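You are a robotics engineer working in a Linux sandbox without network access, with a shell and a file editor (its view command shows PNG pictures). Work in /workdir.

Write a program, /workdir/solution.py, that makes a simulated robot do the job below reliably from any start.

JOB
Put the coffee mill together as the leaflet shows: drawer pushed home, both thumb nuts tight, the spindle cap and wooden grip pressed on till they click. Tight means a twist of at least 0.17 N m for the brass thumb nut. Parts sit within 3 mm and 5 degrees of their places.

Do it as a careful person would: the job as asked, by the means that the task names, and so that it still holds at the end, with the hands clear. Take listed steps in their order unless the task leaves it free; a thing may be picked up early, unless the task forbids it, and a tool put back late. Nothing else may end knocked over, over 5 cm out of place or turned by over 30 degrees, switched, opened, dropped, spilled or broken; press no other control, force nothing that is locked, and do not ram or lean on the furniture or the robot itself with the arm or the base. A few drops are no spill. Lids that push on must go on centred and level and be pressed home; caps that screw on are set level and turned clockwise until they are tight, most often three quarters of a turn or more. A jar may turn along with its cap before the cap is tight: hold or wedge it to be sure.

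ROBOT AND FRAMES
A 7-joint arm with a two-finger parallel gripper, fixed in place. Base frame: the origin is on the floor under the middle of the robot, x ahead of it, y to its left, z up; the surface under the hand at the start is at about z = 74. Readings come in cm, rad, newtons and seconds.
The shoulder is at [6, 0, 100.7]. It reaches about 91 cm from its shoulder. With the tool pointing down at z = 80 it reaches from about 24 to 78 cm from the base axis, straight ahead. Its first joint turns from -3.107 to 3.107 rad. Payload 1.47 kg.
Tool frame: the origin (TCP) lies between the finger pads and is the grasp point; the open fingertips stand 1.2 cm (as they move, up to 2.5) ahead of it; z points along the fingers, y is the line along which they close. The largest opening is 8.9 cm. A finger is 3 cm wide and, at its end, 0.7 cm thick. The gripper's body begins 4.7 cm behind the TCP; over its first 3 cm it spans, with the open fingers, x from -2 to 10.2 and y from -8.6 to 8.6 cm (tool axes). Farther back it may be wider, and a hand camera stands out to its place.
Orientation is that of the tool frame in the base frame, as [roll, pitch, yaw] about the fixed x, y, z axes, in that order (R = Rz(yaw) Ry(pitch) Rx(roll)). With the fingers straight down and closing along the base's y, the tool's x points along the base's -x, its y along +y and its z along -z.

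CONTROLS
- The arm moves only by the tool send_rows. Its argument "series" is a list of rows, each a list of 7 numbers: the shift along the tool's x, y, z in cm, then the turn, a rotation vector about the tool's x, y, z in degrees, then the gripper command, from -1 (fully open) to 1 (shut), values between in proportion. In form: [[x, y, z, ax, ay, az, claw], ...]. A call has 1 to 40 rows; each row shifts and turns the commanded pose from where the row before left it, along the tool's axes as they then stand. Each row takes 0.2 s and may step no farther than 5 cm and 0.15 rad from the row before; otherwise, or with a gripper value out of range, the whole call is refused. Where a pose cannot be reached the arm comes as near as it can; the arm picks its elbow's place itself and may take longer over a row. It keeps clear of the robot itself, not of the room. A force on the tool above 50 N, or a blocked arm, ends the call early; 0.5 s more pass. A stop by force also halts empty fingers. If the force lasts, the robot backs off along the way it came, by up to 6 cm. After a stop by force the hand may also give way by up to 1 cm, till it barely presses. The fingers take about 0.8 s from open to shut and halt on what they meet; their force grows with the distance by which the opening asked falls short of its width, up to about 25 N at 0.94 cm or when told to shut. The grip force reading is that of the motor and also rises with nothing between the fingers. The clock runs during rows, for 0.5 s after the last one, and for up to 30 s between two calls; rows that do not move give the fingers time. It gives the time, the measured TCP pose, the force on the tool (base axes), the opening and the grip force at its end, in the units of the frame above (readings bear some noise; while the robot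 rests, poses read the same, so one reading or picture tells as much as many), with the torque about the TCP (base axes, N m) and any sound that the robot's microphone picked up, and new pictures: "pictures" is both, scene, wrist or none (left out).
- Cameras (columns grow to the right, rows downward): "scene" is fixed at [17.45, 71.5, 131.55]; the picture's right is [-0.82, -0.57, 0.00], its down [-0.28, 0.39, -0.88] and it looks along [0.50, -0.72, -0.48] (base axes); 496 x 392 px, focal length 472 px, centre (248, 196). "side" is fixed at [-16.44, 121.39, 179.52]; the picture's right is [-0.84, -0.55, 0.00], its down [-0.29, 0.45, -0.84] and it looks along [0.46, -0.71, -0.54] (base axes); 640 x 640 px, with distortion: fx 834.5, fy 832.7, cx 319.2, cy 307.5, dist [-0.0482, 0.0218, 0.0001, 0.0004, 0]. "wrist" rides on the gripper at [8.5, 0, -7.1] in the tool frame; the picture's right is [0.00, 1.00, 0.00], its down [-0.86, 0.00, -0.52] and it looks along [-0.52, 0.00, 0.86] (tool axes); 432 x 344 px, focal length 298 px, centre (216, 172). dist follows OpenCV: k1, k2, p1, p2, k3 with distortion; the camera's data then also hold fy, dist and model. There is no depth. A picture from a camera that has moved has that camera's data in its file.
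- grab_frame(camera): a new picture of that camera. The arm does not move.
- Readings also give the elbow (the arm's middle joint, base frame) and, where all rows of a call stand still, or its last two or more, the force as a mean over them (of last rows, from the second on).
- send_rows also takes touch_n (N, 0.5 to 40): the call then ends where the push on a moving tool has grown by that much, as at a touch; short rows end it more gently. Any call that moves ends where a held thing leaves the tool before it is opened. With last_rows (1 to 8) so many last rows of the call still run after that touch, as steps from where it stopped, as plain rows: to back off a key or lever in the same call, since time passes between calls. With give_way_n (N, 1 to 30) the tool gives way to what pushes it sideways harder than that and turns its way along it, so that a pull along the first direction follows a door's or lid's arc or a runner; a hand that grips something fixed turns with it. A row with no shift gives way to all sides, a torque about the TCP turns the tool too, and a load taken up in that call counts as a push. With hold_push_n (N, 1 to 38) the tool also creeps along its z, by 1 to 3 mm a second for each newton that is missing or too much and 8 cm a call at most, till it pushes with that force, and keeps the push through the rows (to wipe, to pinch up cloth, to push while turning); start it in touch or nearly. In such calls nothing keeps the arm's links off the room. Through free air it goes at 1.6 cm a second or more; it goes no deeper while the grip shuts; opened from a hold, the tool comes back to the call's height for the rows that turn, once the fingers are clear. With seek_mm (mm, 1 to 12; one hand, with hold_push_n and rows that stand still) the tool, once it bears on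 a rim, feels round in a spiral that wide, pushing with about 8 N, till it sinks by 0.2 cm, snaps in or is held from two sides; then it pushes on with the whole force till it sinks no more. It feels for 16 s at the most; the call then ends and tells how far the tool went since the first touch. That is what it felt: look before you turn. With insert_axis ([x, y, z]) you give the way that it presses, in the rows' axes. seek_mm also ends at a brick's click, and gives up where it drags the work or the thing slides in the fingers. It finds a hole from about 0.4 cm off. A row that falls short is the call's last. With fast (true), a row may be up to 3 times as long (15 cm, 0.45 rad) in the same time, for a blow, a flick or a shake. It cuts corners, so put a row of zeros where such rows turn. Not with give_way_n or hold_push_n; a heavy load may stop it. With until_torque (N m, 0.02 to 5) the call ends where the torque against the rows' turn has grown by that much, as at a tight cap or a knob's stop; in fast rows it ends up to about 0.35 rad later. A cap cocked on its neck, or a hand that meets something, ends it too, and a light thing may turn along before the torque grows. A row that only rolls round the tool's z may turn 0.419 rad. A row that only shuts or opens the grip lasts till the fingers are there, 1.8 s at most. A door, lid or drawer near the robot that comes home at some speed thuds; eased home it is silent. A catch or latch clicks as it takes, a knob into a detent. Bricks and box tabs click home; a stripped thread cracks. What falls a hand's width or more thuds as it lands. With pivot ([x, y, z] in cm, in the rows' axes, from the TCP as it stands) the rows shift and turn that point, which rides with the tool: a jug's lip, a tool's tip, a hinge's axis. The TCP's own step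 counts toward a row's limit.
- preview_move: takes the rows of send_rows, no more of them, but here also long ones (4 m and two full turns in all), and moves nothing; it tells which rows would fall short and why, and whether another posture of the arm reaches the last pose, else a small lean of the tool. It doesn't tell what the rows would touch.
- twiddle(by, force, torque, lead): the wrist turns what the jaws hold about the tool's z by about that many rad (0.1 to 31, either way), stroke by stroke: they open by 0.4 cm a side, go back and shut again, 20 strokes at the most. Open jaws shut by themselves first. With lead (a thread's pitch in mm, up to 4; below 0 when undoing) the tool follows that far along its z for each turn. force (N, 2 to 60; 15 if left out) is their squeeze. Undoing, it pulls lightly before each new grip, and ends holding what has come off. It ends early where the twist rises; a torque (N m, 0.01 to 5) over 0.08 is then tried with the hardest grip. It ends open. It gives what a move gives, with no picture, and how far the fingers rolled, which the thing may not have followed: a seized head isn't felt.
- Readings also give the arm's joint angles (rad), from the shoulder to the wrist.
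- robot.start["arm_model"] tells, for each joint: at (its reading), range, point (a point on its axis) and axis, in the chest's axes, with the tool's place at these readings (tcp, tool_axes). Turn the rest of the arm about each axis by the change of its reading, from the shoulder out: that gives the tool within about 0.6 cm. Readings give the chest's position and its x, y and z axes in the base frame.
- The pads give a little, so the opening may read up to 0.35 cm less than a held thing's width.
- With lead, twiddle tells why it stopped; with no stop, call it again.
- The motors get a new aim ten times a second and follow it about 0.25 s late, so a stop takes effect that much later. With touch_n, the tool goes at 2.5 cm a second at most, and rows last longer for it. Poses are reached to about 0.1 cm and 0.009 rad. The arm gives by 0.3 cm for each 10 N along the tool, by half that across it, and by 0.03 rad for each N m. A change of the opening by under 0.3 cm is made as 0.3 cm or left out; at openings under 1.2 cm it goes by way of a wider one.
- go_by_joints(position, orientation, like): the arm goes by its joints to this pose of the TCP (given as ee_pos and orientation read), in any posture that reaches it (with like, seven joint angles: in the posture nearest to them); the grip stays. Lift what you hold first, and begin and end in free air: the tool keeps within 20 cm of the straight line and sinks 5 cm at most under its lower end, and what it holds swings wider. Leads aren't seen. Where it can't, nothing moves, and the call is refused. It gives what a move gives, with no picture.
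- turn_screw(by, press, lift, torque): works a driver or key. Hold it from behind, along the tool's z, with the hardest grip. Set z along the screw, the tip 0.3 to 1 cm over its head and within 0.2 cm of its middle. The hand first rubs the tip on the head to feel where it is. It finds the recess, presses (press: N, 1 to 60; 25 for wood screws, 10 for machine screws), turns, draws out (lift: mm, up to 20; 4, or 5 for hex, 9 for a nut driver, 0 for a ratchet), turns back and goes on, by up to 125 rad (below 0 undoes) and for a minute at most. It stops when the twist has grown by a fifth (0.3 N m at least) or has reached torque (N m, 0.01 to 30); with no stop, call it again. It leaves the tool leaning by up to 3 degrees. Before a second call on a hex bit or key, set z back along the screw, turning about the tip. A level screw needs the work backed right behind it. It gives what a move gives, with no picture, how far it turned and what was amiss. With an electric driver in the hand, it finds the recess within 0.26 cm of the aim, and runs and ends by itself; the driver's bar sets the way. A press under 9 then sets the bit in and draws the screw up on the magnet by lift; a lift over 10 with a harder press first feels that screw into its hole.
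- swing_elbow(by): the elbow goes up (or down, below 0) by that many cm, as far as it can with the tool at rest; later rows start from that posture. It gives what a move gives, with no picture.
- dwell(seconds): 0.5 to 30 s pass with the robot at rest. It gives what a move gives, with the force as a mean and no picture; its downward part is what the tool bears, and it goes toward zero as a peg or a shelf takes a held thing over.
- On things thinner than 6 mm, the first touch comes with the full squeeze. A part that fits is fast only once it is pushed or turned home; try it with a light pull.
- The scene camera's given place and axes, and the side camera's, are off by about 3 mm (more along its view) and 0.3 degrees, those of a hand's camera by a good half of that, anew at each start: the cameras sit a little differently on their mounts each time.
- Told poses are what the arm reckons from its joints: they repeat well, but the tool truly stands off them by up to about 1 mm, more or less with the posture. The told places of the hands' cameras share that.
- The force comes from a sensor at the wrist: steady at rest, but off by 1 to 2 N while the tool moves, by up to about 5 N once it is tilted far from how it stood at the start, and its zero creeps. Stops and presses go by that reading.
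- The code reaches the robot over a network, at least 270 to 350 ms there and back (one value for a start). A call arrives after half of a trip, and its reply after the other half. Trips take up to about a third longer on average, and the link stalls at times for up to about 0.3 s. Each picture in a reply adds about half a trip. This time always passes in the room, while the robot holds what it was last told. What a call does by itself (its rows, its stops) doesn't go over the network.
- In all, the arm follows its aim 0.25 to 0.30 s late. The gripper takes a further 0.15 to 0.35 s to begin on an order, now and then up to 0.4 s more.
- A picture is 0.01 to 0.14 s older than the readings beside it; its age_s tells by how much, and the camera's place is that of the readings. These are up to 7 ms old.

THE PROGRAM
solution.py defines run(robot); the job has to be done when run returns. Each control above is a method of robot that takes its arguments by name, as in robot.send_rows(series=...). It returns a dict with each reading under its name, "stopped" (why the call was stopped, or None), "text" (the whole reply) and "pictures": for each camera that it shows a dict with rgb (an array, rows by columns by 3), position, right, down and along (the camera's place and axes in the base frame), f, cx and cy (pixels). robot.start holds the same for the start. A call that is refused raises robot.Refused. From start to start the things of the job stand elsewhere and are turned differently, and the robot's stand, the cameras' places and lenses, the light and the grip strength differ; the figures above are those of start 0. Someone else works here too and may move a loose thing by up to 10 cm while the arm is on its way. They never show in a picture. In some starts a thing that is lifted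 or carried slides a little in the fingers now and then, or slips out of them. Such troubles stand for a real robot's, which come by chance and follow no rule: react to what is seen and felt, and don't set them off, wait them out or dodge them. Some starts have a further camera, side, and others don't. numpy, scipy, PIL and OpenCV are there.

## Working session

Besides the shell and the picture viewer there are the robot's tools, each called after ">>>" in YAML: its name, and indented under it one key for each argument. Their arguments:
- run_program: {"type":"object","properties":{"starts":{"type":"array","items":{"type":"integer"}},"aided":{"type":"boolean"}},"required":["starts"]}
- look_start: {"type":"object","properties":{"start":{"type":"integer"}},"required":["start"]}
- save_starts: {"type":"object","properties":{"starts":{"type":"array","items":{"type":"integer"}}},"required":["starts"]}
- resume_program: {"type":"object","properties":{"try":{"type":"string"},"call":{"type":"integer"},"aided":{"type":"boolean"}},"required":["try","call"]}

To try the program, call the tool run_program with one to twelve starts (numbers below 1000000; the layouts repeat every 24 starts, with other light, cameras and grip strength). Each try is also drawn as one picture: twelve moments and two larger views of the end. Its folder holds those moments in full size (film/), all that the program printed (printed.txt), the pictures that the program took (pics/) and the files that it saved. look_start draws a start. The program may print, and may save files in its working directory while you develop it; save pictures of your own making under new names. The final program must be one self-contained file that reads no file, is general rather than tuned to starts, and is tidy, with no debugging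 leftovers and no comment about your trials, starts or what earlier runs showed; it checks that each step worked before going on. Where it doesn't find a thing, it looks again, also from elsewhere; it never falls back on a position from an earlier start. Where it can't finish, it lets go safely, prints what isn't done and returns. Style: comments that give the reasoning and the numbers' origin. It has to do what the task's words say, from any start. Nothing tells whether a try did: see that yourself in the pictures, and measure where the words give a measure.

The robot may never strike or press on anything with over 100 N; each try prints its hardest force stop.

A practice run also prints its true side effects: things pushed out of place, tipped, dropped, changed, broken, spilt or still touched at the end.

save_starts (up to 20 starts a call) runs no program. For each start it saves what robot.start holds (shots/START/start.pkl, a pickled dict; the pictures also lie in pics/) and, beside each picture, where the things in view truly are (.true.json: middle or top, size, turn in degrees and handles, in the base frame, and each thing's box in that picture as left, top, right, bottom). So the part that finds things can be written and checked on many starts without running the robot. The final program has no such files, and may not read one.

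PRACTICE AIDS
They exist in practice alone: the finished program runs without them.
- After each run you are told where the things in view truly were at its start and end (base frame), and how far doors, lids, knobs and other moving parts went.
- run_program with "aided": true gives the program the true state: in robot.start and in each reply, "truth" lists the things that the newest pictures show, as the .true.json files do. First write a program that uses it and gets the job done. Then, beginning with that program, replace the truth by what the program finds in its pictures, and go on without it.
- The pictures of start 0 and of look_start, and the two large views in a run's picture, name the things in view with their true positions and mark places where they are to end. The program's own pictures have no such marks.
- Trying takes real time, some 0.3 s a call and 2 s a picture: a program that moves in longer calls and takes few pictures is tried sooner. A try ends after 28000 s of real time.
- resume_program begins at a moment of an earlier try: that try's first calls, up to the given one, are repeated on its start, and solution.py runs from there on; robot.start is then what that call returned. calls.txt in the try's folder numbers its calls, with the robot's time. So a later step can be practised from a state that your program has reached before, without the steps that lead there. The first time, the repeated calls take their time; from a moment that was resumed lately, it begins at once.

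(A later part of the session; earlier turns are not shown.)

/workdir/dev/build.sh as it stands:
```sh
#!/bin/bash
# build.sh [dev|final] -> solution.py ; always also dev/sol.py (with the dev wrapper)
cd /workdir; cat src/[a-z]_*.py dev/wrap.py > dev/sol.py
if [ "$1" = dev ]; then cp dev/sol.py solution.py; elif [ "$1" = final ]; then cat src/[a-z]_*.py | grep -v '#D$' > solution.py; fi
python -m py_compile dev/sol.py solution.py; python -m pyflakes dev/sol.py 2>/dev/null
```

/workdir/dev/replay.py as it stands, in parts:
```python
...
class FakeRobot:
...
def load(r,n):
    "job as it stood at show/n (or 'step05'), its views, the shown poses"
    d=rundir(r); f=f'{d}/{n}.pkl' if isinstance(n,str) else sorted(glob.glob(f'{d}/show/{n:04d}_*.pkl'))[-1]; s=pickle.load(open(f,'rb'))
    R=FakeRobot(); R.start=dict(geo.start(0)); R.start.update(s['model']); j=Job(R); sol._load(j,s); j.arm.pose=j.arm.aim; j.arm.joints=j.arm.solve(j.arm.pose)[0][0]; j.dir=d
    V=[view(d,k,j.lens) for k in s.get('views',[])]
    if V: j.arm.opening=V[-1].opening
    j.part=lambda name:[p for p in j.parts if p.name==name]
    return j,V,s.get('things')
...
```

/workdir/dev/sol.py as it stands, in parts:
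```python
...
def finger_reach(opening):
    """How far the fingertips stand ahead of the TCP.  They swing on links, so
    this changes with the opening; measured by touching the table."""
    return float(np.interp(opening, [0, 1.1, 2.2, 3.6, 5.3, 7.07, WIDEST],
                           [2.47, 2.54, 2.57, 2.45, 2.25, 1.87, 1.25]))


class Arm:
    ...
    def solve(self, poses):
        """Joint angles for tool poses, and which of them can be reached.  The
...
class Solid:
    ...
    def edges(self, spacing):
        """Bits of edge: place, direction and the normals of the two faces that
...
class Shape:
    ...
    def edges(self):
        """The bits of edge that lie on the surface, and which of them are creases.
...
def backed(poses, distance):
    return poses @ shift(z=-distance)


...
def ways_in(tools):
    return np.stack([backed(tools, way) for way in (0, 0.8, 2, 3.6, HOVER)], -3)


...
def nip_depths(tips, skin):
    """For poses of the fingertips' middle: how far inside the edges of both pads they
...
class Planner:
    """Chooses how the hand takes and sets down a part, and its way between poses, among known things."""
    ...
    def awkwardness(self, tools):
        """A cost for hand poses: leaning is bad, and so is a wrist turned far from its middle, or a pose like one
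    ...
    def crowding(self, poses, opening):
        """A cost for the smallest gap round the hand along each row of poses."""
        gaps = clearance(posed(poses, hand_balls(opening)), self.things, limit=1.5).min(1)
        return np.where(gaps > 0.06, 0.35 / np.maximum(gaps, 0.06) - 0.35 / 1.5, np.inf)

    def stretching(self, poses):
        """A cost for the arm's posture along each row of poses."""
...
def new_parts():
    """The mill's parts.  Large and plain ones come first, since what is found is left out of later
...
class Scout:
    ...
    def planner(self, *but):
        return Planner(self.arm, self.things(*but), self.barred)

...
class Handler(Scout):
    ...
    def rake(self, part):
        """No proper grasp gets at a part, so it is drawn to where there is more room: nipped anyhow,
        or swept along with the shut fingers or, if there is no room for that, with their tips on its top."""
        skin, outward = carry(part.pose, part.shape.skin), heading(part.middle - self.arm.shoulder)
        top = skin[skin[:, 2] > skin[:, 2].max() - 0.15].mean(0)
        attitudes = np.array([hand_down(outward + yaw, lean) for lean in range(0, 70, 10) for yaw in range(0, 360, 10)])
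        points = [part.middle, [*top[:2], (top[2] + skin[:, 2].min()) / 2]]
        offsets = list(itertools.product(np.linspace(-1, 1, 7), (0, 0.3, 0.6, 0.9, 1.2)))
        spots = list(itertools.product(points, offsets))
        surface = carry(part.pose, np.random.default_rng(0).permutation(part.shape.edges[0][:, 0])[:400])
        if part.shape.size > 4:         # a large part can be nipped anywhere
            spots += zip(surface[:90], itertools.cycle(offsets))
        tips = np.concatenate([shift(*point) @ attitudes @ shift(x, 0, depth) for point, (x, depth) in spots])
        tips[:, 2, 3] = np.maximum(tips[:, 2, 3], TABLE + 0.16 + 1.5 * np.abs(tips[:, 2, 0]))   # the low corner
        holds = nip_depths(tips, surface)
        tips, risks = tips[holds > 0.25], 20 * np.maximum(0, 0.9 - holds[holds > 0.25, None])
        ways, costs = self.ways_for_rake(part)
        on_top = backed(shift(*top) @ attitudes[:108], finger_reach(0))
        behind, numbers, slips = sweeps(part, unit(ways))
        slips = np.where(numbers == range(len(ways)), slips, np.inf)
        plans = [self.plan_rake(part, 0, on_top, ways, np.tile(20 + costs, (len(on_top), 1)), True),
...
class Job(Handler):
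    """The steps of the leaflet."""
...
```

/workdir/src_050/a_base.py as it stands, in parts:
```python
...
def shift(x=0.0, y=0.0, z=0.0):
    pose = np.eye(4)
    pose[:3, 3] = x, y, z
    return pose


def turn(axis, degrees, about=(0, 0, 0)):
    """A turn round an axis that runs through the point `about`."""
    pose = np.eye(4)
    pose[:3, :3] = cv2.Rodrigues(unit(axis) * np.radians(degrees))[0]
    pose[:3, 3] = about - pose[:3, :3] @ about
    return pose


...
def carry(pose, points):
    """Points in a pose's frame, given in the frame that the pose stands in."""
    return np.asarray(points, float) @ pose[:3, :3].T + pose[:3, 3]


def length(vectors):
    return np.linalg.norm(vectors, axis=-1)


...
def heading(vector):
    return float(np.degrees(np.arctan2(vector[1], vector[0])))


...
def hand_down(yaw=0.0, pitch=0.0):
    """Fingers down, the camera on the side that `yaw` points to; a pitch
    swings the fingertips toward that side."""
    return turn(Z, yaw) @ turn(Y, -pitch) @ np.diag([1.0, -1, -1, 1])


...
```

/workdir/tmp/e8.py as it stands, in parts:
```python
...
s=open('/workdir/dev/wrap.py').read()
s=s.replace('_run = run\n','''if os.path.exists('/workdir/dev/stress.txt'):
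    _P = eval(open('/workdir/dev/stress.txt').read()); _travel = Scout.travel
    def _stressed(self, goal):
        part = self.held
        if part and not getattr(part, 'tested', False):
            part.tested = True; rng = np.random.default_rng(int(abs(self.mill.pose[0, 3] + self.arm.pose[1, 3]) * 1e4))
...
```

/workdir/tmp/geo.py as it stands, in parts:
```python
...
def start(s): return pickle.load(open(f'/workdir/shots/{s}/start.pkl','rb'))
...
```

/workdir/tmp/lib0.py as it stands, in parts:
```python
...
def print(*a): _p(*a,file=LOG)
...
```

```bash
cd /workdir; cat dev/replay.py; cat src/g_parts.py; grep -n "DRAWER" src/c_shapes.py; ls runs/050_start294 runs/050_start294/pics | head -30; cat dev/pics.py
```

```text
import sys,glob,pickle; sys.path.insert(0,'/workdir/dev'); sys.path.insert(0,'/workdir/tmp')
import sol; from sol import *
import geo; from geo import tile
class FakeRobot:
    class Refused(Exception): pass
def rundir(r):
    return sorted(glob.glob(f'/workdir/runs/*{r}'))[-1]
def view(d,n,lens):
    v=pickle.load(open(f'{d}/views/{n:04d}.pkl','rb'))
    w=View(dict(rgb=cv2.imdecode(v['png'],1),position=v['told'][:3,3],right=v['told'][:3,0],down=v['told'][:3,1],along=v['told'][:3,2],f=v['f'],cx=v['centre'][0]+.5,cy=v['centre'][1]+.5),lens,v['opening'])
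    w.number=n; w.truth=v['truth']; return w
def load(r,n):
    "job as it stood at show/n (or 'step05'), its views, the shown poses"
    d=rundir(r); f=f'{d}/{n}.pkl' if isinstance(n,str) else sorted(glob.glob(f'{d}/show/{n:04d}_*.pkl'))[-1]; s=pickle.load(open(f,'rb'))
    R=FakeRobot(); R.start=dict(geo.start(0)); R.start.update(s['model']); j=Job(R); sol._load(j,s); j.arm.pose=j.arm.aim; j.arm.joints=j.arm.solve(j.arm.pose)[0][0]; j.dir=d
    V=[view(d,k,j.lens) for k in s.get('views',[])]
    if V: j.arm.opening=V[-1].opening
    j.part=lambda name:[p for p in j.parts if p.name==name]
    return j,V,s.get('things')
def draw(views,things,others=(),held=False,k=2):
    return [cv2.resize(sol._draw(v,things,list(others),held),None,fx=k/2,fy=k/2,interpolation=cv2.INTER_CUBIC) for v in views]
sol._log=sys.stdout; sol.SHOW=lambda *a,**k:None
import resource,atexit; atexit.register(lambda:print('peak MB',resource.getrusage(0).ru_maxrss//1024))


# ---------------------------------------------------------------- the parts and their seats

def both_ways(width, foot, top, across, cost=0.0):
    return [Pinch(width, foot, top, side * np.array(across), cost) for side in (1, -1)]


def barrel(shape, width, foot, top):
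    """A round part is pinched by its widest band or, if it lies in a tight spot, by its two ends."""
    middle, half = shape.middle, 0.4 * width * X
    return [Pinch(width, foot, top), Pinch(2 * middle[2], middle - half, middle + half, Z, 30)]


def new_parts():
    """The mill's parts.  Large and plain ones come first, since what is found is left out of later
    searches.  The widths are what the fingers read on them; a pinch far from the weight costs more."""
    rim = both_ways(0.66, (4.95, 0, 2.95), (5.38, 0, 4.2), (1.25, 0, -0.43)) + [Pinch(5.3, 0, 1.1, Y, 20)]

    bar = []
    for x in (0, -2, 2, -3.6, 3.6):
        bar += both_ways(2.2, (x, 0, 0), (x, 0, 0.8), Y, 0.5 * abs(x))
    for x in (-2.6, 2.6):
        bar += both_ways(0.8, (x, -1.1, 0.4), (x, 1.1, 0.4), Z, 15)

    hub = [Pinch(2.4, 0.05, 1.3, Y), Pinch(2.4, 0.05, 1.3, -Y, 3)]     # from the arm's side the spindle is hidden
    hub += both_ways(1.14, (3.3, 0, 0.55), (3.3, 0, 1.2), Y, 4)
    hub += both_ways(0.64, (THROW, 0, 1.4), (THROW, 0, 3.1), X, 6)

    knob = [Pinch(1.41, (0, KNOB, 0.9), (0, KNOB, 2.05), turn(Z, yaw)[:3, 0]) for yaw in range(0, 360, 45)]
    for x in (0, -0.9, 0.9):
        knob += both_ways(4.35, (x - 0.6, 3.37, 0.5), (x + 0.6, 3.37, 0.5), Y, 8)
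    for x in (-3, 3):
        knob += both_ways(0.72, (x, 1.4, 0.36), (x, 4, 0.36), Z, 15)

    walls = []
    for x in (0, -2.6, 2.6):
        walls += both_ways(0.99, (x, -0.5, 3.0), (x, -0.5, 4.8), Y, 0.4 * abs(x))
    for x, y in itertools.product((-4.38, 4.38), (2.0, 5.5, 9)):
        walls += both_ways(0.48, (x, y, 2), (x, y, 4), X, 3)
    walls += both_ways(0.48, (0, 11.06, 2), (0, 11.06, 4), Y, 3)
    walls += both_ways(2.0, (0, -2.2, 2.4), (0, -3.0, 2.4), X, 22)      # upside down it offers only its knob

    pillar, nut = barrel(PILLAR, 1.6, 0, 4.7), barrel(NUT, 2.4, 0.4, 1.4)
    return [Part("hopper", HOPPER, BRASS, rim, lies=45),
            Part("bridge", BRIDGE, BLACK, bar, spins=2, flips=True),
            Part("crank", CRANK, BLACK, hub, spins=1),
            *(Part("lid", LID, WOOD, knob, spins=1) for _ in range(2)),
            Part("drawer", DRAWER, WOOD, walls, spins=1),
            Part("washer", WASHER, RED, barrel(WASHER, 2.8, 0, 0.4), flips=True),
            Part("wheel", WHEEL, STEEL, barrel(WHEEL, 4.0, 0, 0.8), flips=True),
            Part("burr", BURR, DULL_STEEL, barrel(BURR, 4.2, 0.05, 2.55), flips=True),
            Part("spindle", SPINDLE, DULL_STEEL, [Pinch(0.8, 4.8, 10.4)], lies=85),
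            Part("collar", COLLAR, STEEL, barrel(COLLAR, 2.2, 0, 0.8), flips=True),
            Part("spring", SPRING, STEEL, barrel(SPRING, 1.6, 0, 1.95), flips=True),
            *(Part("pillar", PILLAR, BRASS, pillar, flips=True) for _ in range(2)),
            Part("bush", BUSH, BRONZE, barrel(BUSH, 2.4, 0.8, 1.5), lies=55),
            *(Part("nut", NUT, PALE_BRASS, nut) for _ in range(2)),
            Part("cap", CAP, BRASS, barrel(CAP, 1.76, 0, 1.2)),
            Part("grip", GRIP, WOOD, barrel(GRIP, 2.76, 2.2, 3.4), lies=77)]


TIP, STUD_TOP = 19.3, 15.9      # heights in the mill of the spindle's and the studs' ends
DRAWER_OUT = 4.5                # the drawer is let go this far out; its weight is then over the mill's foot
TIGHT = 0.17                    # N m, from the task

# A height in the mill at which a part's foot has to find an opening, the thing
# that it must fit there, and how far to the back of its seat it should pass.
Gate = namedtuple("Gate", "height guide aside", defaults=[0.0])


class Step:
    """A step of the leaflet: a part, its seat in the mill's frame, and its gates.  A part that slides down by
    itself is let go `drop` above its seat, which keeps the fingertips off the mill.  One that has
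    to be screwed or pressed goes in freely only to `proud` above it.  Twisting helps a tight one in.
    It counts as seated if pictures show it less than `slack` short."""

    def __init__(self, name, seat, *gates, drop=0.0, proud=0.0, twist=0, slack=0.22):
        self.name, self.seat, self.drop, self.proud, self.twist = name, seat, drop, proud, twist
        self.slack = 0.44 if proud else slack   # a click or the torque tells more than a picture
        self.gates = [Gate(*gate) for gate in gates]


ON_TIP, ON_STUD = (TIP, "spindle"), (STUD_TOP, "mill")
STEPS = [Step("drawer", shift(0, -6.5, 1.15)),
         Step("burr", shift(z=7.8), (9.3, "mill"), drop=0.45),
         Step("spindle", shift(z=6.02), (10.4, "mill"), (7.6, "mill"), slack=0.5),  # off its bearing it is 1.4 short
         Step("spring", shift(z=10.4), ON_TIP, drop=0.45),
         Step("collar", shift(z=12.35), ON_TIP, drop=0.3),
         *(Step("pillar", shift(x, 0, 9.0), ON_STUD) for x in (-STUD, STUD)),
         Step("hopper", shift(z=9.35), (TIP, "mill"), (10.4, "burr")),
         Step("bridge", shift(z=13.7), ON_TIP, ON_STUD),
         Step("bush", shift(z=13.75), ON_TIP, (14.5, "bridge"), twist=16),
         *(Step("nut", shift(x, 0, 14.5), ON_STUD, proud=0.8) for x in (-STUD, STUD)),
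         *(Step("lid", shift(z=13.25) @ turn(Z, yaw), (15.2, "hopper", 0.3), slack=0.13) for yaw in (0, 180)),
         Step("wheel", shift(z=15.3), ON_TIP, drop=0.3),
         Step("washer", shift(z=16.1), ON_TIP, drop=0.3),
         Step("crank", shift(z=16.55), ON_TIP, twist=24),    # the hexagons have 9 degrees of play to either side
         Step("cap", shift(z=18.2), ON_TIP, proud=0.1),
         Step("grip", shift(THROW, 0, 17.85), (19.75, "crank"), proud=0.1)]
196:DRAWER = Shape(
runs/050_start294:
calls.txt
film
film.png
pics
printed.txt
solution.py

runs/050_start294/pics:
000_scene.json
000_scene.png
000_side.json
000_side.png
000_wrist.json
000_wrist.png
005_wrist.json
005_wrist.png
007_wrist.json
007_wrist.png
009_wrist.json
009_wrist.png
012_wrist.json
012_wrist.png
014_wrist.json
014_wrist.png
017_wrist.json
017_wrist.png
019_wrist.json
019_wrist.png
021_wrist.json
import sys,cv2,numpy as np,glob,os
# pics.py cols scale run n1 n2 ... (call numbers of grab_frame) -> tmp/a.png
cols,scale,run=int(sys.argv[1]),float(sys.argv[2]),sys.argv[3]
files=sorted(glob.glob(f'/workdir/runs/{run}/pics/*_wrist.png'),key=lambda f:int(os.path.basename(f).split('_')[0]))[1:]
grabs=[l.split()[0] for l in open(f'/workdir/runs/{run}/calls.txt') if 'grab' in l]
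ims=[]
for n in sys.argv[4:]:
    f=files[grabs.index(n)]
    im=cv2.resize((255*(cv2.imread(f)/255.)**.75).astype(np.uint8),None,fx=scale,fy=scale,interpolation=cv2.INTER_CUBIC); cv2.putText(im,n,(5,20),0,.7,(0,255,255),2); ims.append(im)
while len(ims)%cols: ims.append(ims[0]*0)
cv2.imwrite('/workdir/tmp/a.png',np.vstack([np.hstack(ims[i:i+cols]) for i in range(0,len(ims),cols)]))
```

```bash
cd /workdir/tmp; export OMP_NUM_THREADS=1 OPENBLAS_NUM_THREADS=1; sed -n 196,206p ../src/c_shapes.py; cat > t30.py <<'E'
from t15 import *
import pickle
def far(start=294,pos=(69,-69.7),yaw=131,others=None):
    R=FakeRobot(); R.start=pickle.load(open(f'/workdir/shots/{start}/start.pkl','rb'))
    j=Job(R)
    j.parts=new_parts(); p=[q for q in j.parts if q.name=='drawer'][0]
    j.parts=[p]; j.boards=[]; 
    A=turn(Z,yaw+90); p.pose=shift(*pos,74+2.4)@A@shift(*-p.shape.middle)
    j.things=lambda *a:[] if a else [p]
    return j,p
def stop(*a,**k): raise Stop
if __name__=='__main__':
    j,p=far(); print(j.arm.shoulder, p.shape.bounds, p.pose)
    sk=carry(p.pose,p.shape.skin); d=length(sk-j.arm.shoulder); print('nearest',d.min(),sk[d.argmin()])
    # reach of the tips for each lean
    out=heading(p.middle-j.arm.shoulder)
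    for lean in range(30,85,5):
        rs=np.arange(80,98,0.1)
        T=np.array([shift(*(j.arm.shoulder*[1,1,0]+r*turn(Z,out)[:3,0]+77.5*Z))@hand_down(out,lean)@shift(z=-2.47) for r in rs])
        for roll in (0,90,180):
            q,ok=j.arm.solve(T@turn(Z,roll)); print(lean,roll,round(rs[ok].max(),1) if ok.any() else None,end=' | ')
        print()
    j.hover=stop
    try: j.rake(p)
    except Stop: pass
    except Trouble as e: print(e)
E
python t30.py; grep -n "def hand_down" -A8 ../src/a_base.py; grep -n "def planner" -B1 -A6 ../src/h_scout.py;  grep -n "def things" -A6 ../src/*.py
```

```text
DRAWER = Shape(
    Solid(box(-4.62, 4.62, 0, 11.3), (0, 0.4)),
    Solid([(-4.62, 0), (-4.14, 0), (-4.14, 10.82), (4.14, 10.82), (4.14, 0), (4.62, 0),
           (4.62, 11.3), (-4.62, 11.3)], (0.4, 4.0)),
    Solid(box(-5.4, 5.4, -1, 0), (0.05, 4.8)),
    Solid([(0, 0), (0.5, 0), (0.5, 1.2), (1.0, 1.2), (1.0, 2.0), (0.6, 2.2), (0, 2.2)],
          at=shift(0, -1, 2.4) @ turn(X, 90)))
BURR = lathe(*tube(1.52, 2.1, 2.6))
SPINDLE = Shape(
    Solid([(0, 0), (0.4, 0), (0.4, 1.45), (1.0, 1.45), (1.3, 1.8), (0.9, 4.35), (0.4, 4.35), (0.4, 10.4),
           (0.3, 10.4), (0.3, 13.15), (0.2, 13.3), (0, 13.3)]),
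[  5.99   0.   100.69] [[-5.4 -3.2  0. ]
 [ 5.4 11.3  4.8]] [[ -0.75   0.66   0.    66.34]
 [ -0.66  -0.75   0.   -66.64]
 [  0.     0.     1.    74.  ]
 [  0.     0.     0.     1.  ]]
nearest 89.99883449573053 [ 63.91 -64.71  77.08]
30 0 84.5 | 30 90 84.5 | 30 180 None | 
35 0 86.0 | 35 90 86.0 | 35 180 None | 
40 0 87.3 | 40 90 87.3 | 40 180 None | 
45 0 88.3 | 45 90 88.3 | 45 180 None | 
50 0 89.1 | 50 90 89.1 | 50 180 None | 
55 0 89.5 | 55 90 89.5 | 55 180 None | 
60 0 89.7 | 60 90 89.7 | 60 180 None | 
65 0 89.5 | 65 90 89.5 | 65 180 None | 
70 0 89.0 | 70 90 89.0 | 70 180 None | 
75 0 88.2 | 75 90 88.2 | 75 180 None | 
80 0 87.0 | 80 90 87.0 | 80 180 None | 
   0.0 #0 rake drawer [inf, inf, -4.1, -4.5, -5.2]
   0.0 #0 rake 8.89 [ 63.13 -63.97  77.5 ] 60 [-3.54  1.87  0.  ] [[-0.85  1.42  0.    0.88 -0.07 -0.2   0.06]]
peak MB 1098
84:def hand_down(yaw=0.0, pitch=0.0):
85-    """Fingers down, the camera on the side that `yaw` points to; a pitch
86-    swings the fingertips toward that side."""
87-    return turn(Z, yaw) @ turn(Y, -pitch) @ np.diag([1.0, -1, -1, 1])
88-
89-
90-class Trouble(Exception):
91-    """A step did not go as planned; the message says what was seen or felt."""
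92-
20-
21:    def planner(self, *but):
22-        return Planner(self.arm, self.things(*but), self.barred)
23-
24-    def look(self):
25-        return View(self.robot.grab_frame(camera="wrist")["pictures"]["wrist"], self.lens, self.arm.opening)
26-
27-    def feel(self):
../src/h_scout.py:17:    def things(self, *but):
../src/h_scout.py-18-        return [thing for thing in (*self.boards, self.mill, *self.others, *self.parts)
../src/h_scout.py-19-                if thing.pose is not None and thing is not self.held and thing not in but]
../src/h_scout.py-20-
../src/h_scout.py-21-    def planner(self, *but):
../src/h_scout.py-22-        return Planner(self.arm, self.things(*but), self.barred)
../src/h_scout.py-23-
```

```bash
cd /workdir/tmp; export OMP_NUM_THREADS=1 OPENBLAS_NUM_THREADS=1; sed -i 's/turn(Z,yaw+90)/turn(Z,yaw)/' t30.py; python t30.py | grep -v '|'; cd ..; grep grab runs/050_start294/calls.txt | awk '{print $1}' | tr '\n' ' ' | cut -c1-400; cat src/h_scout.py
```

```text
[  5.99   0.   100.69] [[-5.4 -3.2  0. ]
 [ 5.4 11.3  4.8]] [[ -0.66  -0.75   0.    72.06]
 [  0.75  -0.66   0.   -67.04]
 [  0.     0.     1.    74.  ]
 [  0.     0.     0.     1.  ]]
nearest 91.44886525390224 [ 68.83 -62.72  78.78]
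   0.0 #0 rake drawer [inf, inf, inf, inf, inf]
the fingers can't get at the drawer
peak MB 1098
4 6 8 10 12 14 16 18 20 22 24 27 30 32 34 36 38 40 42 44 46 48 50 52 54 57 61 65 72 74 77 81 83 85 87 89 91 98 100 103 105 107 110 113 115 117 119 122 124 127 129 132 134 137 139 142 144 147 149 152 154 157 159 162 164 167 169 172 174 177 179 182 184 187 189 192 194 197 199 202 204 207 209 212 214 217 219 222 224 227 229 232 234 237 239 242 244 247 249 252 254 257 259 262 264 267 269 272 274 277 2


# ---------------------------------------------------------------- knowing where things are

class Scout:
    """Moves the hand among the things on the table, and keeps track of where they are."""

    def __init__(self, robot):
        self.robot, self.arm = robot, Arm(robot)
        self.lens = Lens(robot.start["pictures"]["wrist"], self.arm.pose)
        self.parts, self.boards, self.others, self.mill = new_parts(), [], [], Thing(MILL)
        self.held = self.grasp = self.hold = None   # the part in the fingers, their grasp, its pose in the tool's frame
        self.gauged = True                          # whether the last picture bore that pose out
        self.first_survey = []
        self.barred = []                            # hand poses in which a grasp has failed

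    def things(self, *but):
        return [thing for thing in (*self.boards, self.mill, *self.others, *self.parts)
                if thing.pose is not None and thing is not self.held and thing not in but]

    def planner(self, *but):
        return Planner(self.arm, self.things(*but), self.barred)

    def look(self):
        return View(self.robot.grab_frame(camera="wrist")["pictures"]["wrist"], self.lens, self.arm.opening)

    def feel(self):
        """Note where the held part now is, and make sure that it is still between the pads."""
        if self.held is None:
            return
        part = self.held
        part.pose = self.arm.pose @ self.hold
        if "left the tool" in self.arm.stopped:
            self.arm.grip(0)    # the fingers close in on it again if it only slid
        if self.arm.opening < 0.25:
            self.held = None
            part.lose()
            raise Trouble(f"the {part.name} slipped out of the fingers")

    def move(self, *goals, **options):
        """Glide, and go on after a stop that only came from a hitch in the grip.  True if nothing was met."""
        for _ in range(4):
            arrived = self.arm.glide(*goals, **options)
            hitch = "left the tool" in self.arm.stopped
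            self.feel()
            if not hitch or len(goals) > 1:
                break
        return arrived

    def travel(self, goal):
        """Go to a pose by a way that is clear of all known things."""
        for _ in range(4):
            balls = hand_balls(round(self.arm.opening, 1))
            if self.held:
                balls = np.r_[balls, dots(carry(self.hold, self.held.shape.skin))]
            route = self.planner().route(goal, balls)
            LOG("route", goal[:3, 3], route and len(route))  #D
            if route is None:
                raise Trouble("there is no clear way for the hand")
            if all(self.arm.jump(joints) for joints in route):
                return self.feel()
            why = self.arm.stopped
            self.feel()
            if "left the tool" not in why:
                break
        raise Trouble(f"the arm was stopped on its way: {why}")

    def aimed(self, attitudes, eyes):
        """Tool poses with these attitudes that bring the camera to these points."""
        tools = np.array(attitudes)
        tools[..., :3, 3] = eyes - tools[..., :3, :3] @ self.lens.mount[:3, 3]
        return tools

    def survey(self):
        """Pictures of the whole table from three arcs round the shoulder.  The camera stays 34 cm
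        above it, where a picture spans 50 cm, and the fingertips 20 cm, above all that stands there."""
        start = raised(self.arm.pose, max(0, 110 - self.arm.pose[2, 3]) * Z)
        if self.mill.pose is None:      # the elbow may start out low and to one side
            with suppress(Trouble):
                self.arm.jump(self.arm.solve(start)[0][0], swing=np.inf)
        views, sense = [], -1 if self.arm.pose[1, 3] > 0 else 1
        for radius, pitch, span, count in ((44, 22, 54, 5), (60, 28, 54, 8), (76, 45, 49, 8)):
            for bearing in sense * np.linspace(-span, span, count):
                eye = self.arm.shoulder * [1, 1, 0] + radius * turn(Z, bearing)[:3, 0] + 108 * Z
                self.travel(self.aimed(hand_down(bearing, pitch), eye))
                if self.arm.opening < WIDEST - 0.2:
                    self.arm.grip(WIDEST)
                views.append(self.look())
            sense = -sense
        return views

    def look_at(self, thing, count=2, distance=None, views=()):
        """Add to some pictures of a thing till there are so many, from directions well apart.
        At the usual distance the thing fills the picture's middle, just beyond the fingertips."""
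        views, distance = list(views), distance or 15 + 0.7 * thing.shape.size
        points = carry(thing.pose, thing.shape.core[:16])
        attitudes = np.array([hand_down(yaw, pitch) for yaw in range(0, 360, 20) for pitch in (-12, 0, 15, 30, 45)] * 4)
        sights, farther = (attitudes @ self.lens.mount)[:, :3, 2], np.repeat([0, 3, 7, 13], len(attitudes) // 4)
        eyes = thing.middle - (distance + farther[:, None]) * sights
        tools, planner = self.aimed(attitudes, eyes), self.planner()
        costs = 0.15 * planner.awkwardness(tools) + farther / 3
        free = np.isfinite(costs) & (clearance(posed(tools, hand_balls(WIDEST)), planner.things, limit=2.1) > 2)
        eyes, sights, tools, costs = eyes[free], sights[free], tools[free], costs[free]
        if not len(tools):
            raise Trouble("the camera can't get near enough")
        joints = self.arm.solve(tools)[0]
        costs += planner.stretching(tools[:, None])
        checked = np.zeros(len(tools), bool)
        while len(views) < count:
            effort = 0.6 * np.abs(joints - self.arm.joints).max(1)
            for view in views:
                effort += 8 * np.maximum(0, 1 - angle_between(sights, thing.middle - view.camera[:3, 3]) / 50)
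            while not checked[best := np.argmin(costs + effort)]:
                checked[best] = True
                costs[best] += 6 * hidden(points, eyes[best], self.things(thing)).mean()
            if not np.isfinite(costs[best]):
                raise Trouble("the camera can't get near enough")
            self.travel(tools[best])
            if self.arm.opening < WIDEST - 0.2:
                self.arm.grip(WIDEST)
            views.append(self.look())
        return views

    def take_stock(self):
        """Find all that is on the table, and learn the camera's errors on the way."""
        self.parts, self.boards, self.others, self.mill = new_parts(), [], [], Thing(MILL)
        views = self.first_survey = self.survey()
        learn_table_tint(self.lens, views)
        self.boards, self.mill = find_boards(views), find_mill(views)
        calibrate(self.lens, views, [*self.boards, self.mill], [self.mill])
        self.others = [find_leaflet(views, self.boards[1])]
        self.others += find_clutter(views, [self.mill, *self.others])
        find_parts(self.parts, views, self.things(), [board.middle for board in self.boards])
        close = self.look_at(self.mill, 5, 23)
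        face_front(self.mill, close)
        calibrate(self.lens, views + close, [*self.boards, self.mill], self.things(*self.boards))
        face_front(self.mill, close)
        for part in self.parts:         # wood on the bare table, say, is hard to tell from afar
            if part.pose is None:
                self.inspect(part, self.search_table(part, views))
        LOG("lens", self.lens.error[:3, 3], np.degrees(rotation_vector(self.lens.error)), "missing", [p.name for p in self.parts if p.pose is None])  #D
        SHOW("mill", close, [self.mill], self.things())  #D

    def place_mill(self, pose):
        """What is on the mill goes along with it."""
        for part in self.parts:
            if part.seat is not None:
                part.pose = pose @ inverse(self.mill.pose) @ part.pose
        self.mill.pose = pose

    def refit_mill(self, views, doubt=0.3, reaches=(4, 2.5, 2, 1.5), guess=None):
        mill = Thing(MILL, self.mill.pose if guess is None else guess)
        worth = fit(mill, views, self.things(self.mill) + [self.held] * bool(self.held),
                    (doubt, doubt, 0.001, 0.001, 0.001, 10 * doubt), reaches=reaches)
        LOG("mill", round(worth, 2), "moved", mill.pose[:2, 3] - self.mill.pose[:2, 3], round(heading(mill.pose[:3, 0]) - heading(self.mill.pose[:3, 0]), 1))  #D
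        if worth > FAIR:
            self.place_mill(mill.pose)
        return worth > FAIR

    def search_mill(self, views, reach, swing):
        """Look for the mill within some distance and angle of where it was."""
        offsets = lattice(reach, 0.3)
        _, guess = max((best_shift(MILL, self.mill.pose @ turn(Z, yaw), views, offsets)
                        for yaw in range(-swing, swing + 1, 2)), key=first)
        return self.refit_mill(views, 1.0, (8, 5, 3, 2), guess)

    def check_mill(self):
        """Make sure of where the mill stands; it may have been pushed, or moved by someone."""
        if not self.refit_mill(self.look_at(self.mill, 2, 26), 1.0, (8, 5, 3, 2)):
            self.search_mill(self.look_at(self.mill, 3, 36), 12, 44)
            if not self.refit_mill(self.look_at(self.mill, 2, 26), 1.0, (8, 5, 3, 2)):
                raise Trouble("the mill is not where it was")

    def confirm(self, part, views):
        """Fit a loose part afresh in close pictures, and give the score.
        From afar, a small one that lies may pass for upright."""
        others, guess = self.things(part), Thing(part.shape, part.pose)
        fit(guess, views, others, (1, 1, 0.5, 15, 15, 15), reaches=(8, 5, 3, 2, 1.5))
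        found = [(belief(part, guess.pose, views, others), guess.pose)]
        if found[0][0] < (0.8 if part.shape.size < 2.5 else SURE):
            place = np.array([*part.middle[:2], carry(part.pose, part.shape.skin)[:, 2].min() + 0.9])
            found += [locate(part, views, others, [place], upright, 4) for upright in (True, False)]
        worth, part.pose = max(found, key=first)
        if part.shape in (NUT, BUSH):
            part.pose = way_up(part, views, others)
            worth = max(worth, belief(part, part.pose, views, others))
        part.settle()
        # Far out, all pictures are from one side and tell the distance badly; but no part lies under the table's top.
        sight = views[0].camera[:3, 3] - part.middle
        sunk = TABLE - 0.1 - carry(part.pose, part.shape.skin)[:, 2].min()
        part.pose = raised(part.pose, max(0, sunk) * sight / sight[2])
        LOG("confirm", part.name, [round(f[0], 2) for f in found], part.middle, round(tilt_of(part.pose)))  #D
        SHOW("confirm_" + part.name, views, [part], others)  #D
        return worth - 0.12 * np.sqrt(sum(length(part.middle - phantom) < 1.5 for phantom in part.phantoms))

    def suspects(self, part, views, places):
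        """The few poses at these places that the pictures speak for at all, the likeliest first."""
        others, found = self.things(part), []
        LOG("search", part.name, part.last)  #D
        for place in places:
            if clear := [view for view in views if not hidden(place[None] + 0.3 * Z, view.camera[:3, 3], others)[0]]:
                found.append(max((locate(part, clear, others, [place], upright, 3) for upright in (True, False)),
                                 key=first))
        LOG("suspects", part.name, [(round(w, 2), carry(p, part.shape.middle).round()) for w, p in sorted(found, key=first)[::-1][:4] if w])  #D
        poses = []
        for worth, pose in sorted(found, key=first)[::-1]:
            if worth > 0.3 and all(length(carry(pose - other, part.shape.middle)) > 1 for other in poses):
                poses.append(pose)
        return poses[:3]

    def search_near(self, part):
        views = self.look_at(Thing(CAP, shift(*part.last[:2], TABLE + 1)), 4, 32)
        return self.suspects(part, views, seeds(part, views, self.things(), TABLE + 1.5, [part.last], 8))

    def search_on_mill(self, part):
        """A part may lie on the mill at any height, also under the hopper's
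        overhang, so it is sought from all round wherever a small ball would rest."""
        spots = self.mill.pose[:3, 3] + lattice(9, 1.2 + 0.8 * part.shape.size)
        columns = spots[:, None] + np.arange(21, 0, -0.4)[:, None] * Z
        free = clearance(dots(columns.reshape(-1, 3))[:, None], self.things(), limit=0.6).reshape(len(spots), -1) > 0.5
        spots = columns[:, :-1][free[:, :-1] & ~free[:, 1:]] + 0.2 * Z
        return self.suspects(part, self.look_at(Thing(CAP, self.mill.pose @ shift(z=11)), 6, 22), spots)

    def search_table(self, part, views=None):
        """A wooden part gets lost in the table's grain, but that is the same as in the first survey."""
        homes, places = [thing.middle for thing in (*self.boards, self.mill)], []
        if views is None:
            views = self.survey()
            places = seeds(part, views, self.things(), TABLE + 1.5, homes, 20, self.first_survey)
        places += [place for place in seeds(part, views, self.things(), TABLE + 1.5, homes, 16)
                   if all(length(place - other) > 1.5 for other in places)]
        return self.suspects(part, views, places)

    def inspect(self, part, poses):
        """Look closely at poses till one is clearly the part's, and else take the best.
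        Gives the pictures that show it there, or None."""
        best = FAIR - 0.03 * min(part.misses, 3), None, None
        for pose in poses:
            try:
                part.pose = pose
                worth = self.confirm(part, views := self.look_at(part))
                best = max(best, (worth, part.pose, views), key=first)
            except TROUBLES as trouble:
                print(f"No close look for the {part.name}:", trouble)
            part.pose = None
            if best[0] > CLEAR:
                break
        part.pose = best[1]
        return best[2]

    def find(self, part):
        """Get close pictures of a loose part.  If it isn't where it was, look ever farther round for it."""
        if part.pose is not None:
            part.last = part.middle
            if views := self.inspect(part, [part.pose]):
                return views
        searches = [self.search_table, self.search_on_mill]
        if part.last is not None:
            searches = [self.search_near] + searches
            if length((part.last - self.mill.middle)[:2]) < 14:
                searches = searches[-1:] + searches[:-1]

        def leads():
            for search in searches:
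                try:
                    yield from search(part)
                except TROUBLES as trouble:
                    print(f"A search for the {part.name} was given up:", trouble)

        if views := self.inspect(part, leads()):
            return views
        part.misses += 1        # the next search is less strict
        raise Trouble(f"the {part.name} is nowhere to be seen")

    def review(self, thing):
        """Something unforeseen is near a thing.  Someone may have put a part there from up to
        10 cm away, so make sure of each loose one that a look from afar doesn't show in its place."""
        views = self.look_at(Thing(CAP, shift(*thing.middle)), 3, 34)
        for part in self.parts:
            loose = part is not thing and part.pose is not None and part.seat is None
            if loose and length(part.middle - thing.middle) < 15 + part.shape.size + thing.shape.size:
                guess = Thing(part.shape, part.pose)
                if fit(guess, views, self.things(part), (0.2, 0.2, 0.2, 1, 1, 1), reaches=(3, 2, 1.5)) < FAIR:
                    LOG("review", part.name)  #D
                    self.find(part)
```

```bash
cd /workdir; ls runs/050_start288/film | tail -5; tail -5 runs/050_start288/calls.txt; cat > dev/ends.py <<'E'
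import sys,cv2,numpy as np,glob,os
# ends.py run -> tmp/a.png : last wrist picture of each try
ims=[]
for d in sorted(glob.glob(f'/workdir/runs/{sys.argv[1]}_*')):
    files=sorted(glob.glob(d+'/pics/*_wrist.png'),key=lambda f:int(os.path.basename(f).split('_')[0]))
    im=(255*(cv2.imread(files[-int(sys.argv[2])])/255.)**.75).astype(np.uint8); cv2.putText(im,d[-3:],(5,20),0,.7,(0,255,255),2); ims.append(im)
while len(ims)%4: ims.append(ims[0]*0)
cv2.imwrite('/workdir/tmp/a.png',np.vstack([np.hstack(ims[i:i+4]) for i in range(0,len(ims),4)]))
E
python dev/ends.py 050 1
```

```text
07_877s.png
08_1088s.png
09_1277s.png
10_1573s.png
11_1869s.png
950 1863.3 s go_by_joints
951 1863.7 s grab_frame
952 1866.1 s go_by_joints
953 1868.2 s go_by_joints
954 1869.3 s send_rows
```

View /workdir/tmp/a.png

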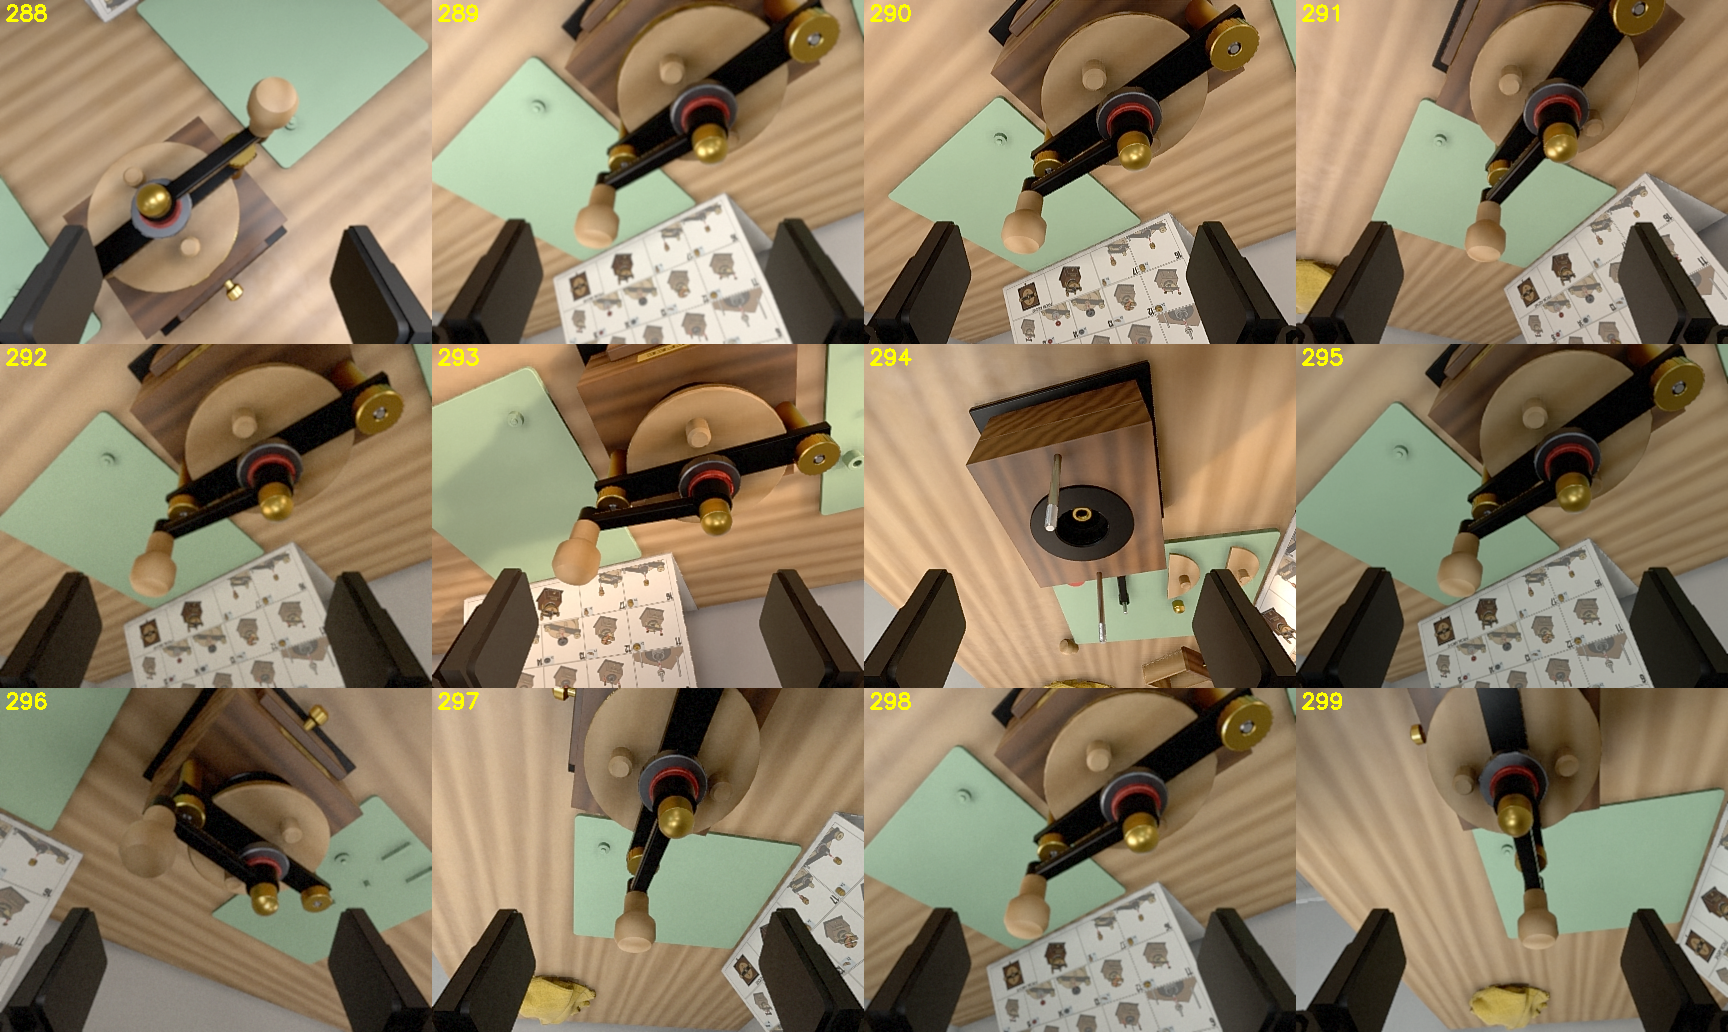

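```bash
cd /workdir; grep -n "FAIR, \|^FAIR\|^CLEAR\|^SURE" -A2 src/*.py | head; cat > tmp/t31.py <<'E'
from t30 import *
j,p=far()
surface=carry(p.pose,p.shape.edges[0][:,0]); print(len(surface))
d=length(surface-j.arm.shoulder); near=surface[np.argsort(d)[:12]]; print(near, np.sort(d)[:12])
out=heading(p.middle-j.arm.shoulder)
sub=np.random.default_rng(0).permutation(surface)[:400]
att=np.array([hand_down(out+yaw,lean) for lean in range(40,75,5) for yaw in range(-30,31,5)])
offsets=list(itertools.product(np.linspace(-1,1,7),(0,0.3,0.6,0.9,1.2)))
tips=np.concatenate([shift(*q)@att@shift(x,0,dd) for q in near for x,dd in offsets])
h=nip_depths(tips,sub); print(len(tips),(h>0.25).sum())
tips=tips[h>0.25]; h=h[h>0.25]
tools=backed(tips,finger_reach(3)); pl=j.planner(p); alone=Planner(j.arm,[p])
a=np.isfinite(pl.awkwardness(tools)); print('awk',a.sum())
for op in (2.4,3.8,5.5):
    c=np.isfinite(alone.crowding(ways_in(tools),op)); s=np.isfinite(pl.stretching(ways_in(tools))); r=j.arm.solve(tools)[1]
    print(op,'crowd',c.sum(),'reach',r.sum(),'stretch',s.sum(),'all',(a&c&s).sum(),'c&r',(c&r).sum(), h[a&c&s].max(initial=0))
E
cd tmp; export OMP_NUM_THREADS=1 OPENBLAS_NUM_THREADS=1; python t31.py
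```

```text
src/e_find.py:317:SURE, CLEAR, FAIR = 0.64, 0.55, 0.42
src/e_find.py-318-
src/e_find.py-319-
878
[[ 68.53 -62.98  78.78]
 [ 68.83 -62.72  78.78]
 [ 68.54 -62.97  78.65]
 [ 69.13 -62.46  78.78]
 [ 69.27 -62.34  78.65]
 [ 68.54 -62.97  78.25]
 [ 69.27 -62.34  78.25]
 [ 68.54 -62.97  77.85]
 [ 69.38 -62.48  78.78]
 [ 69.27 -62.34  77.85]
 [ 68.54 -62.97  77.45]
 [ 68.79 -63.26  78.78]] [91.42 91.45 91.45 91.48 91.52 91.55 91.62 91.65 91.66 91.72 91.75 91.79]
38220 14913
awk 13087
2.4 crowd 5747 reach 970 stretch 81 all 71 c&r 709 0.8581920428509093
3.8 crowd 8207 reach 970 stretch 81 all 71 c&r 738 0.8581920428509093
5.5 crowd 8859 reach 970 stretch 81 all 68 c&r 816 0.7023232767055703
peak MB 1046
```

```bash
cd /workdir; cat dev/ed.py; python - <<'E'
import sys; sys.path.insert(0,'dev')
from ed import *
sub('i','''        if part.shape.size > 4:         # a large part can be nipped anywhere
            spots += zip(surface[:90], itertools.cycle(offsets))
''','''        if part.shape.size > 4:         # a large part can be nipped anywhere, and far out only by its nearest corner
            spots += zip(surface[:90], itertools.cycle(offsets))
            spots += itertools.product(surface[np.argsort(length(surface - self.arm.shoulder))[:2]], offsets)
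''')
E
bash dev/build.sh; cd tmp; export OMP_NUM_THREADS=1 OPENBLAS_NUM_THREADS=1; cat > t32.py <<'E'
from t30 import *
for pos,yaw in (((69,-69.7),131),((69,-69),120),((75,-64),140),((76,-64),100),((69,-69.7),60),((69,-69.7),10),((69,-68),-20),((66,-69),-70)):
    j,p=far(294,pos,yaw); j.hover=stop; t=time.time()
    sk=carry(p.pose,p.shape.skin); print(pos,yaw,'nearest',length(sk-j.arm.shoulder).min().round(1))
    try: j.rake(p)
    except Stop: pass
    except Trouble as e: print(e)
    print(round(time.time()-t))
E
python t32.py
```

```text
def sub(f,a,b):
    f='/workdir/src/'+[n for n in __import__('os').listdir('/workdir/src') if n.startswith(f+'_')][0]
    s=open(f).read(); assert s.count(a)==1,(f,a[:80],s.count(a)); open(f,'w').write(s.replace(a,b))
def between(f,a,z,b):
    "replace from the start of a up to (not including) z"
    f='/workdir/src/'+[n for n in __import__('os').listdir('/workdir/src') if n.startswith(f+'_')][0]
    s=open(f).read(); assert s.count(a)==1,(f,a[:80],s.count(a)); i=s.index(a); k=s.index(z,i+1) if z else len(s); open(f,'w').write(s[:i]+b+s[k:])
(69, -69.7) 131 nearest 91.4
   0.0 #0 rake drawer [inf, inf, 6.6, 6.7, 6.1]
   0.0 #0 rake 8.89 [ 66.28 -61.77  79.49] 50 [-3.54  1.87  0.  ] [[-0.81  1.39  0.    0.66  0.79  0.35 -0.97]]
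7
(69, -69) 120 nearest 90.6
   0.0 #0 rake drawer [inf, inf, inf, inf, 4.5]
   0.0 #0 rake 8.89 [ 60.09 -66.31  79.02] 40 [-3.81  1.21  0.  ] [[-0.88  1.38  0.    0.63 -0.19  0.44  0.27]]
7
(75, -64) 140 nearest 91.3
   0.0 #0 rake drawer [inf, inf, 10.7, 10.8, 9.4]
   0.0 #0 rake 8.89 [ 71.28 -56.49  78.88] 60 [-3.69  1.55  0.  ] [[-0.7   1.4   0.    0.67  1.4   0.27 -1.55]]
8
(76, -64) 100 nearest 90.2
   0.0 #0 rake drawer [inf, inf, -0.9, -1.1, -1.1]
   0.0 #0 rake 8.89 [ 66.46 -59.69  78.26] 40 [-3.7   1.53  0.  ] [[-0.79  1.36  0.    0.7   0.35  0.43 -0.5 ]]
6
(69, -69.7) 60 nearest 89.1
   0.0 #0 rake drawer [inf, inf, -3.6, -4.1, -4.3]
   0.0 #0 rake 8.89 [ 64.69 -60.48  77.52] 50 [-3.54  1.87  0.  ] [[-0.73  1.37  0.    0.69 -1.02  0.55  1.38]]
7
(69, -69.7) 10 nearest 88.4
   0.0 #0 rake drawer [inf, inf, 0.5, -0.2, -1.4]
   0.0 #0 rake 8.89 [ 62.55 -63.57  76.71] 60 [-3.54  1.87  0.  ] [[-0.85  1.4   0.    0.93 -0.07 -0.24  0.06]]
8
(69, -68) -20 nearest 88.5
   0.0 #0 rake drawer [inf, inf, -2.1, -3.7, -5.1]
   0.0 #0 rake 8.89 [ 66.39 -59.4   79.34] 50 [-3.56  1.83  0.  ] [[-0.82  1.31  0.    0.76  1.    0.47 -1.3 ]]
6
(66, -69) -70 nearest 87.6
   0.0 #0 rake drawer [inf, inf, -8.9, -11.2, -11.8]
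   0.0 #0 rake 8.89 [ 58.72 -64.84  78.23] 40 [-3.5   1.94  0.  ] [[-0.89  1.23  0.    0.95  0.08  0.26 -0.1 ]]
6
peak MB 1554
```

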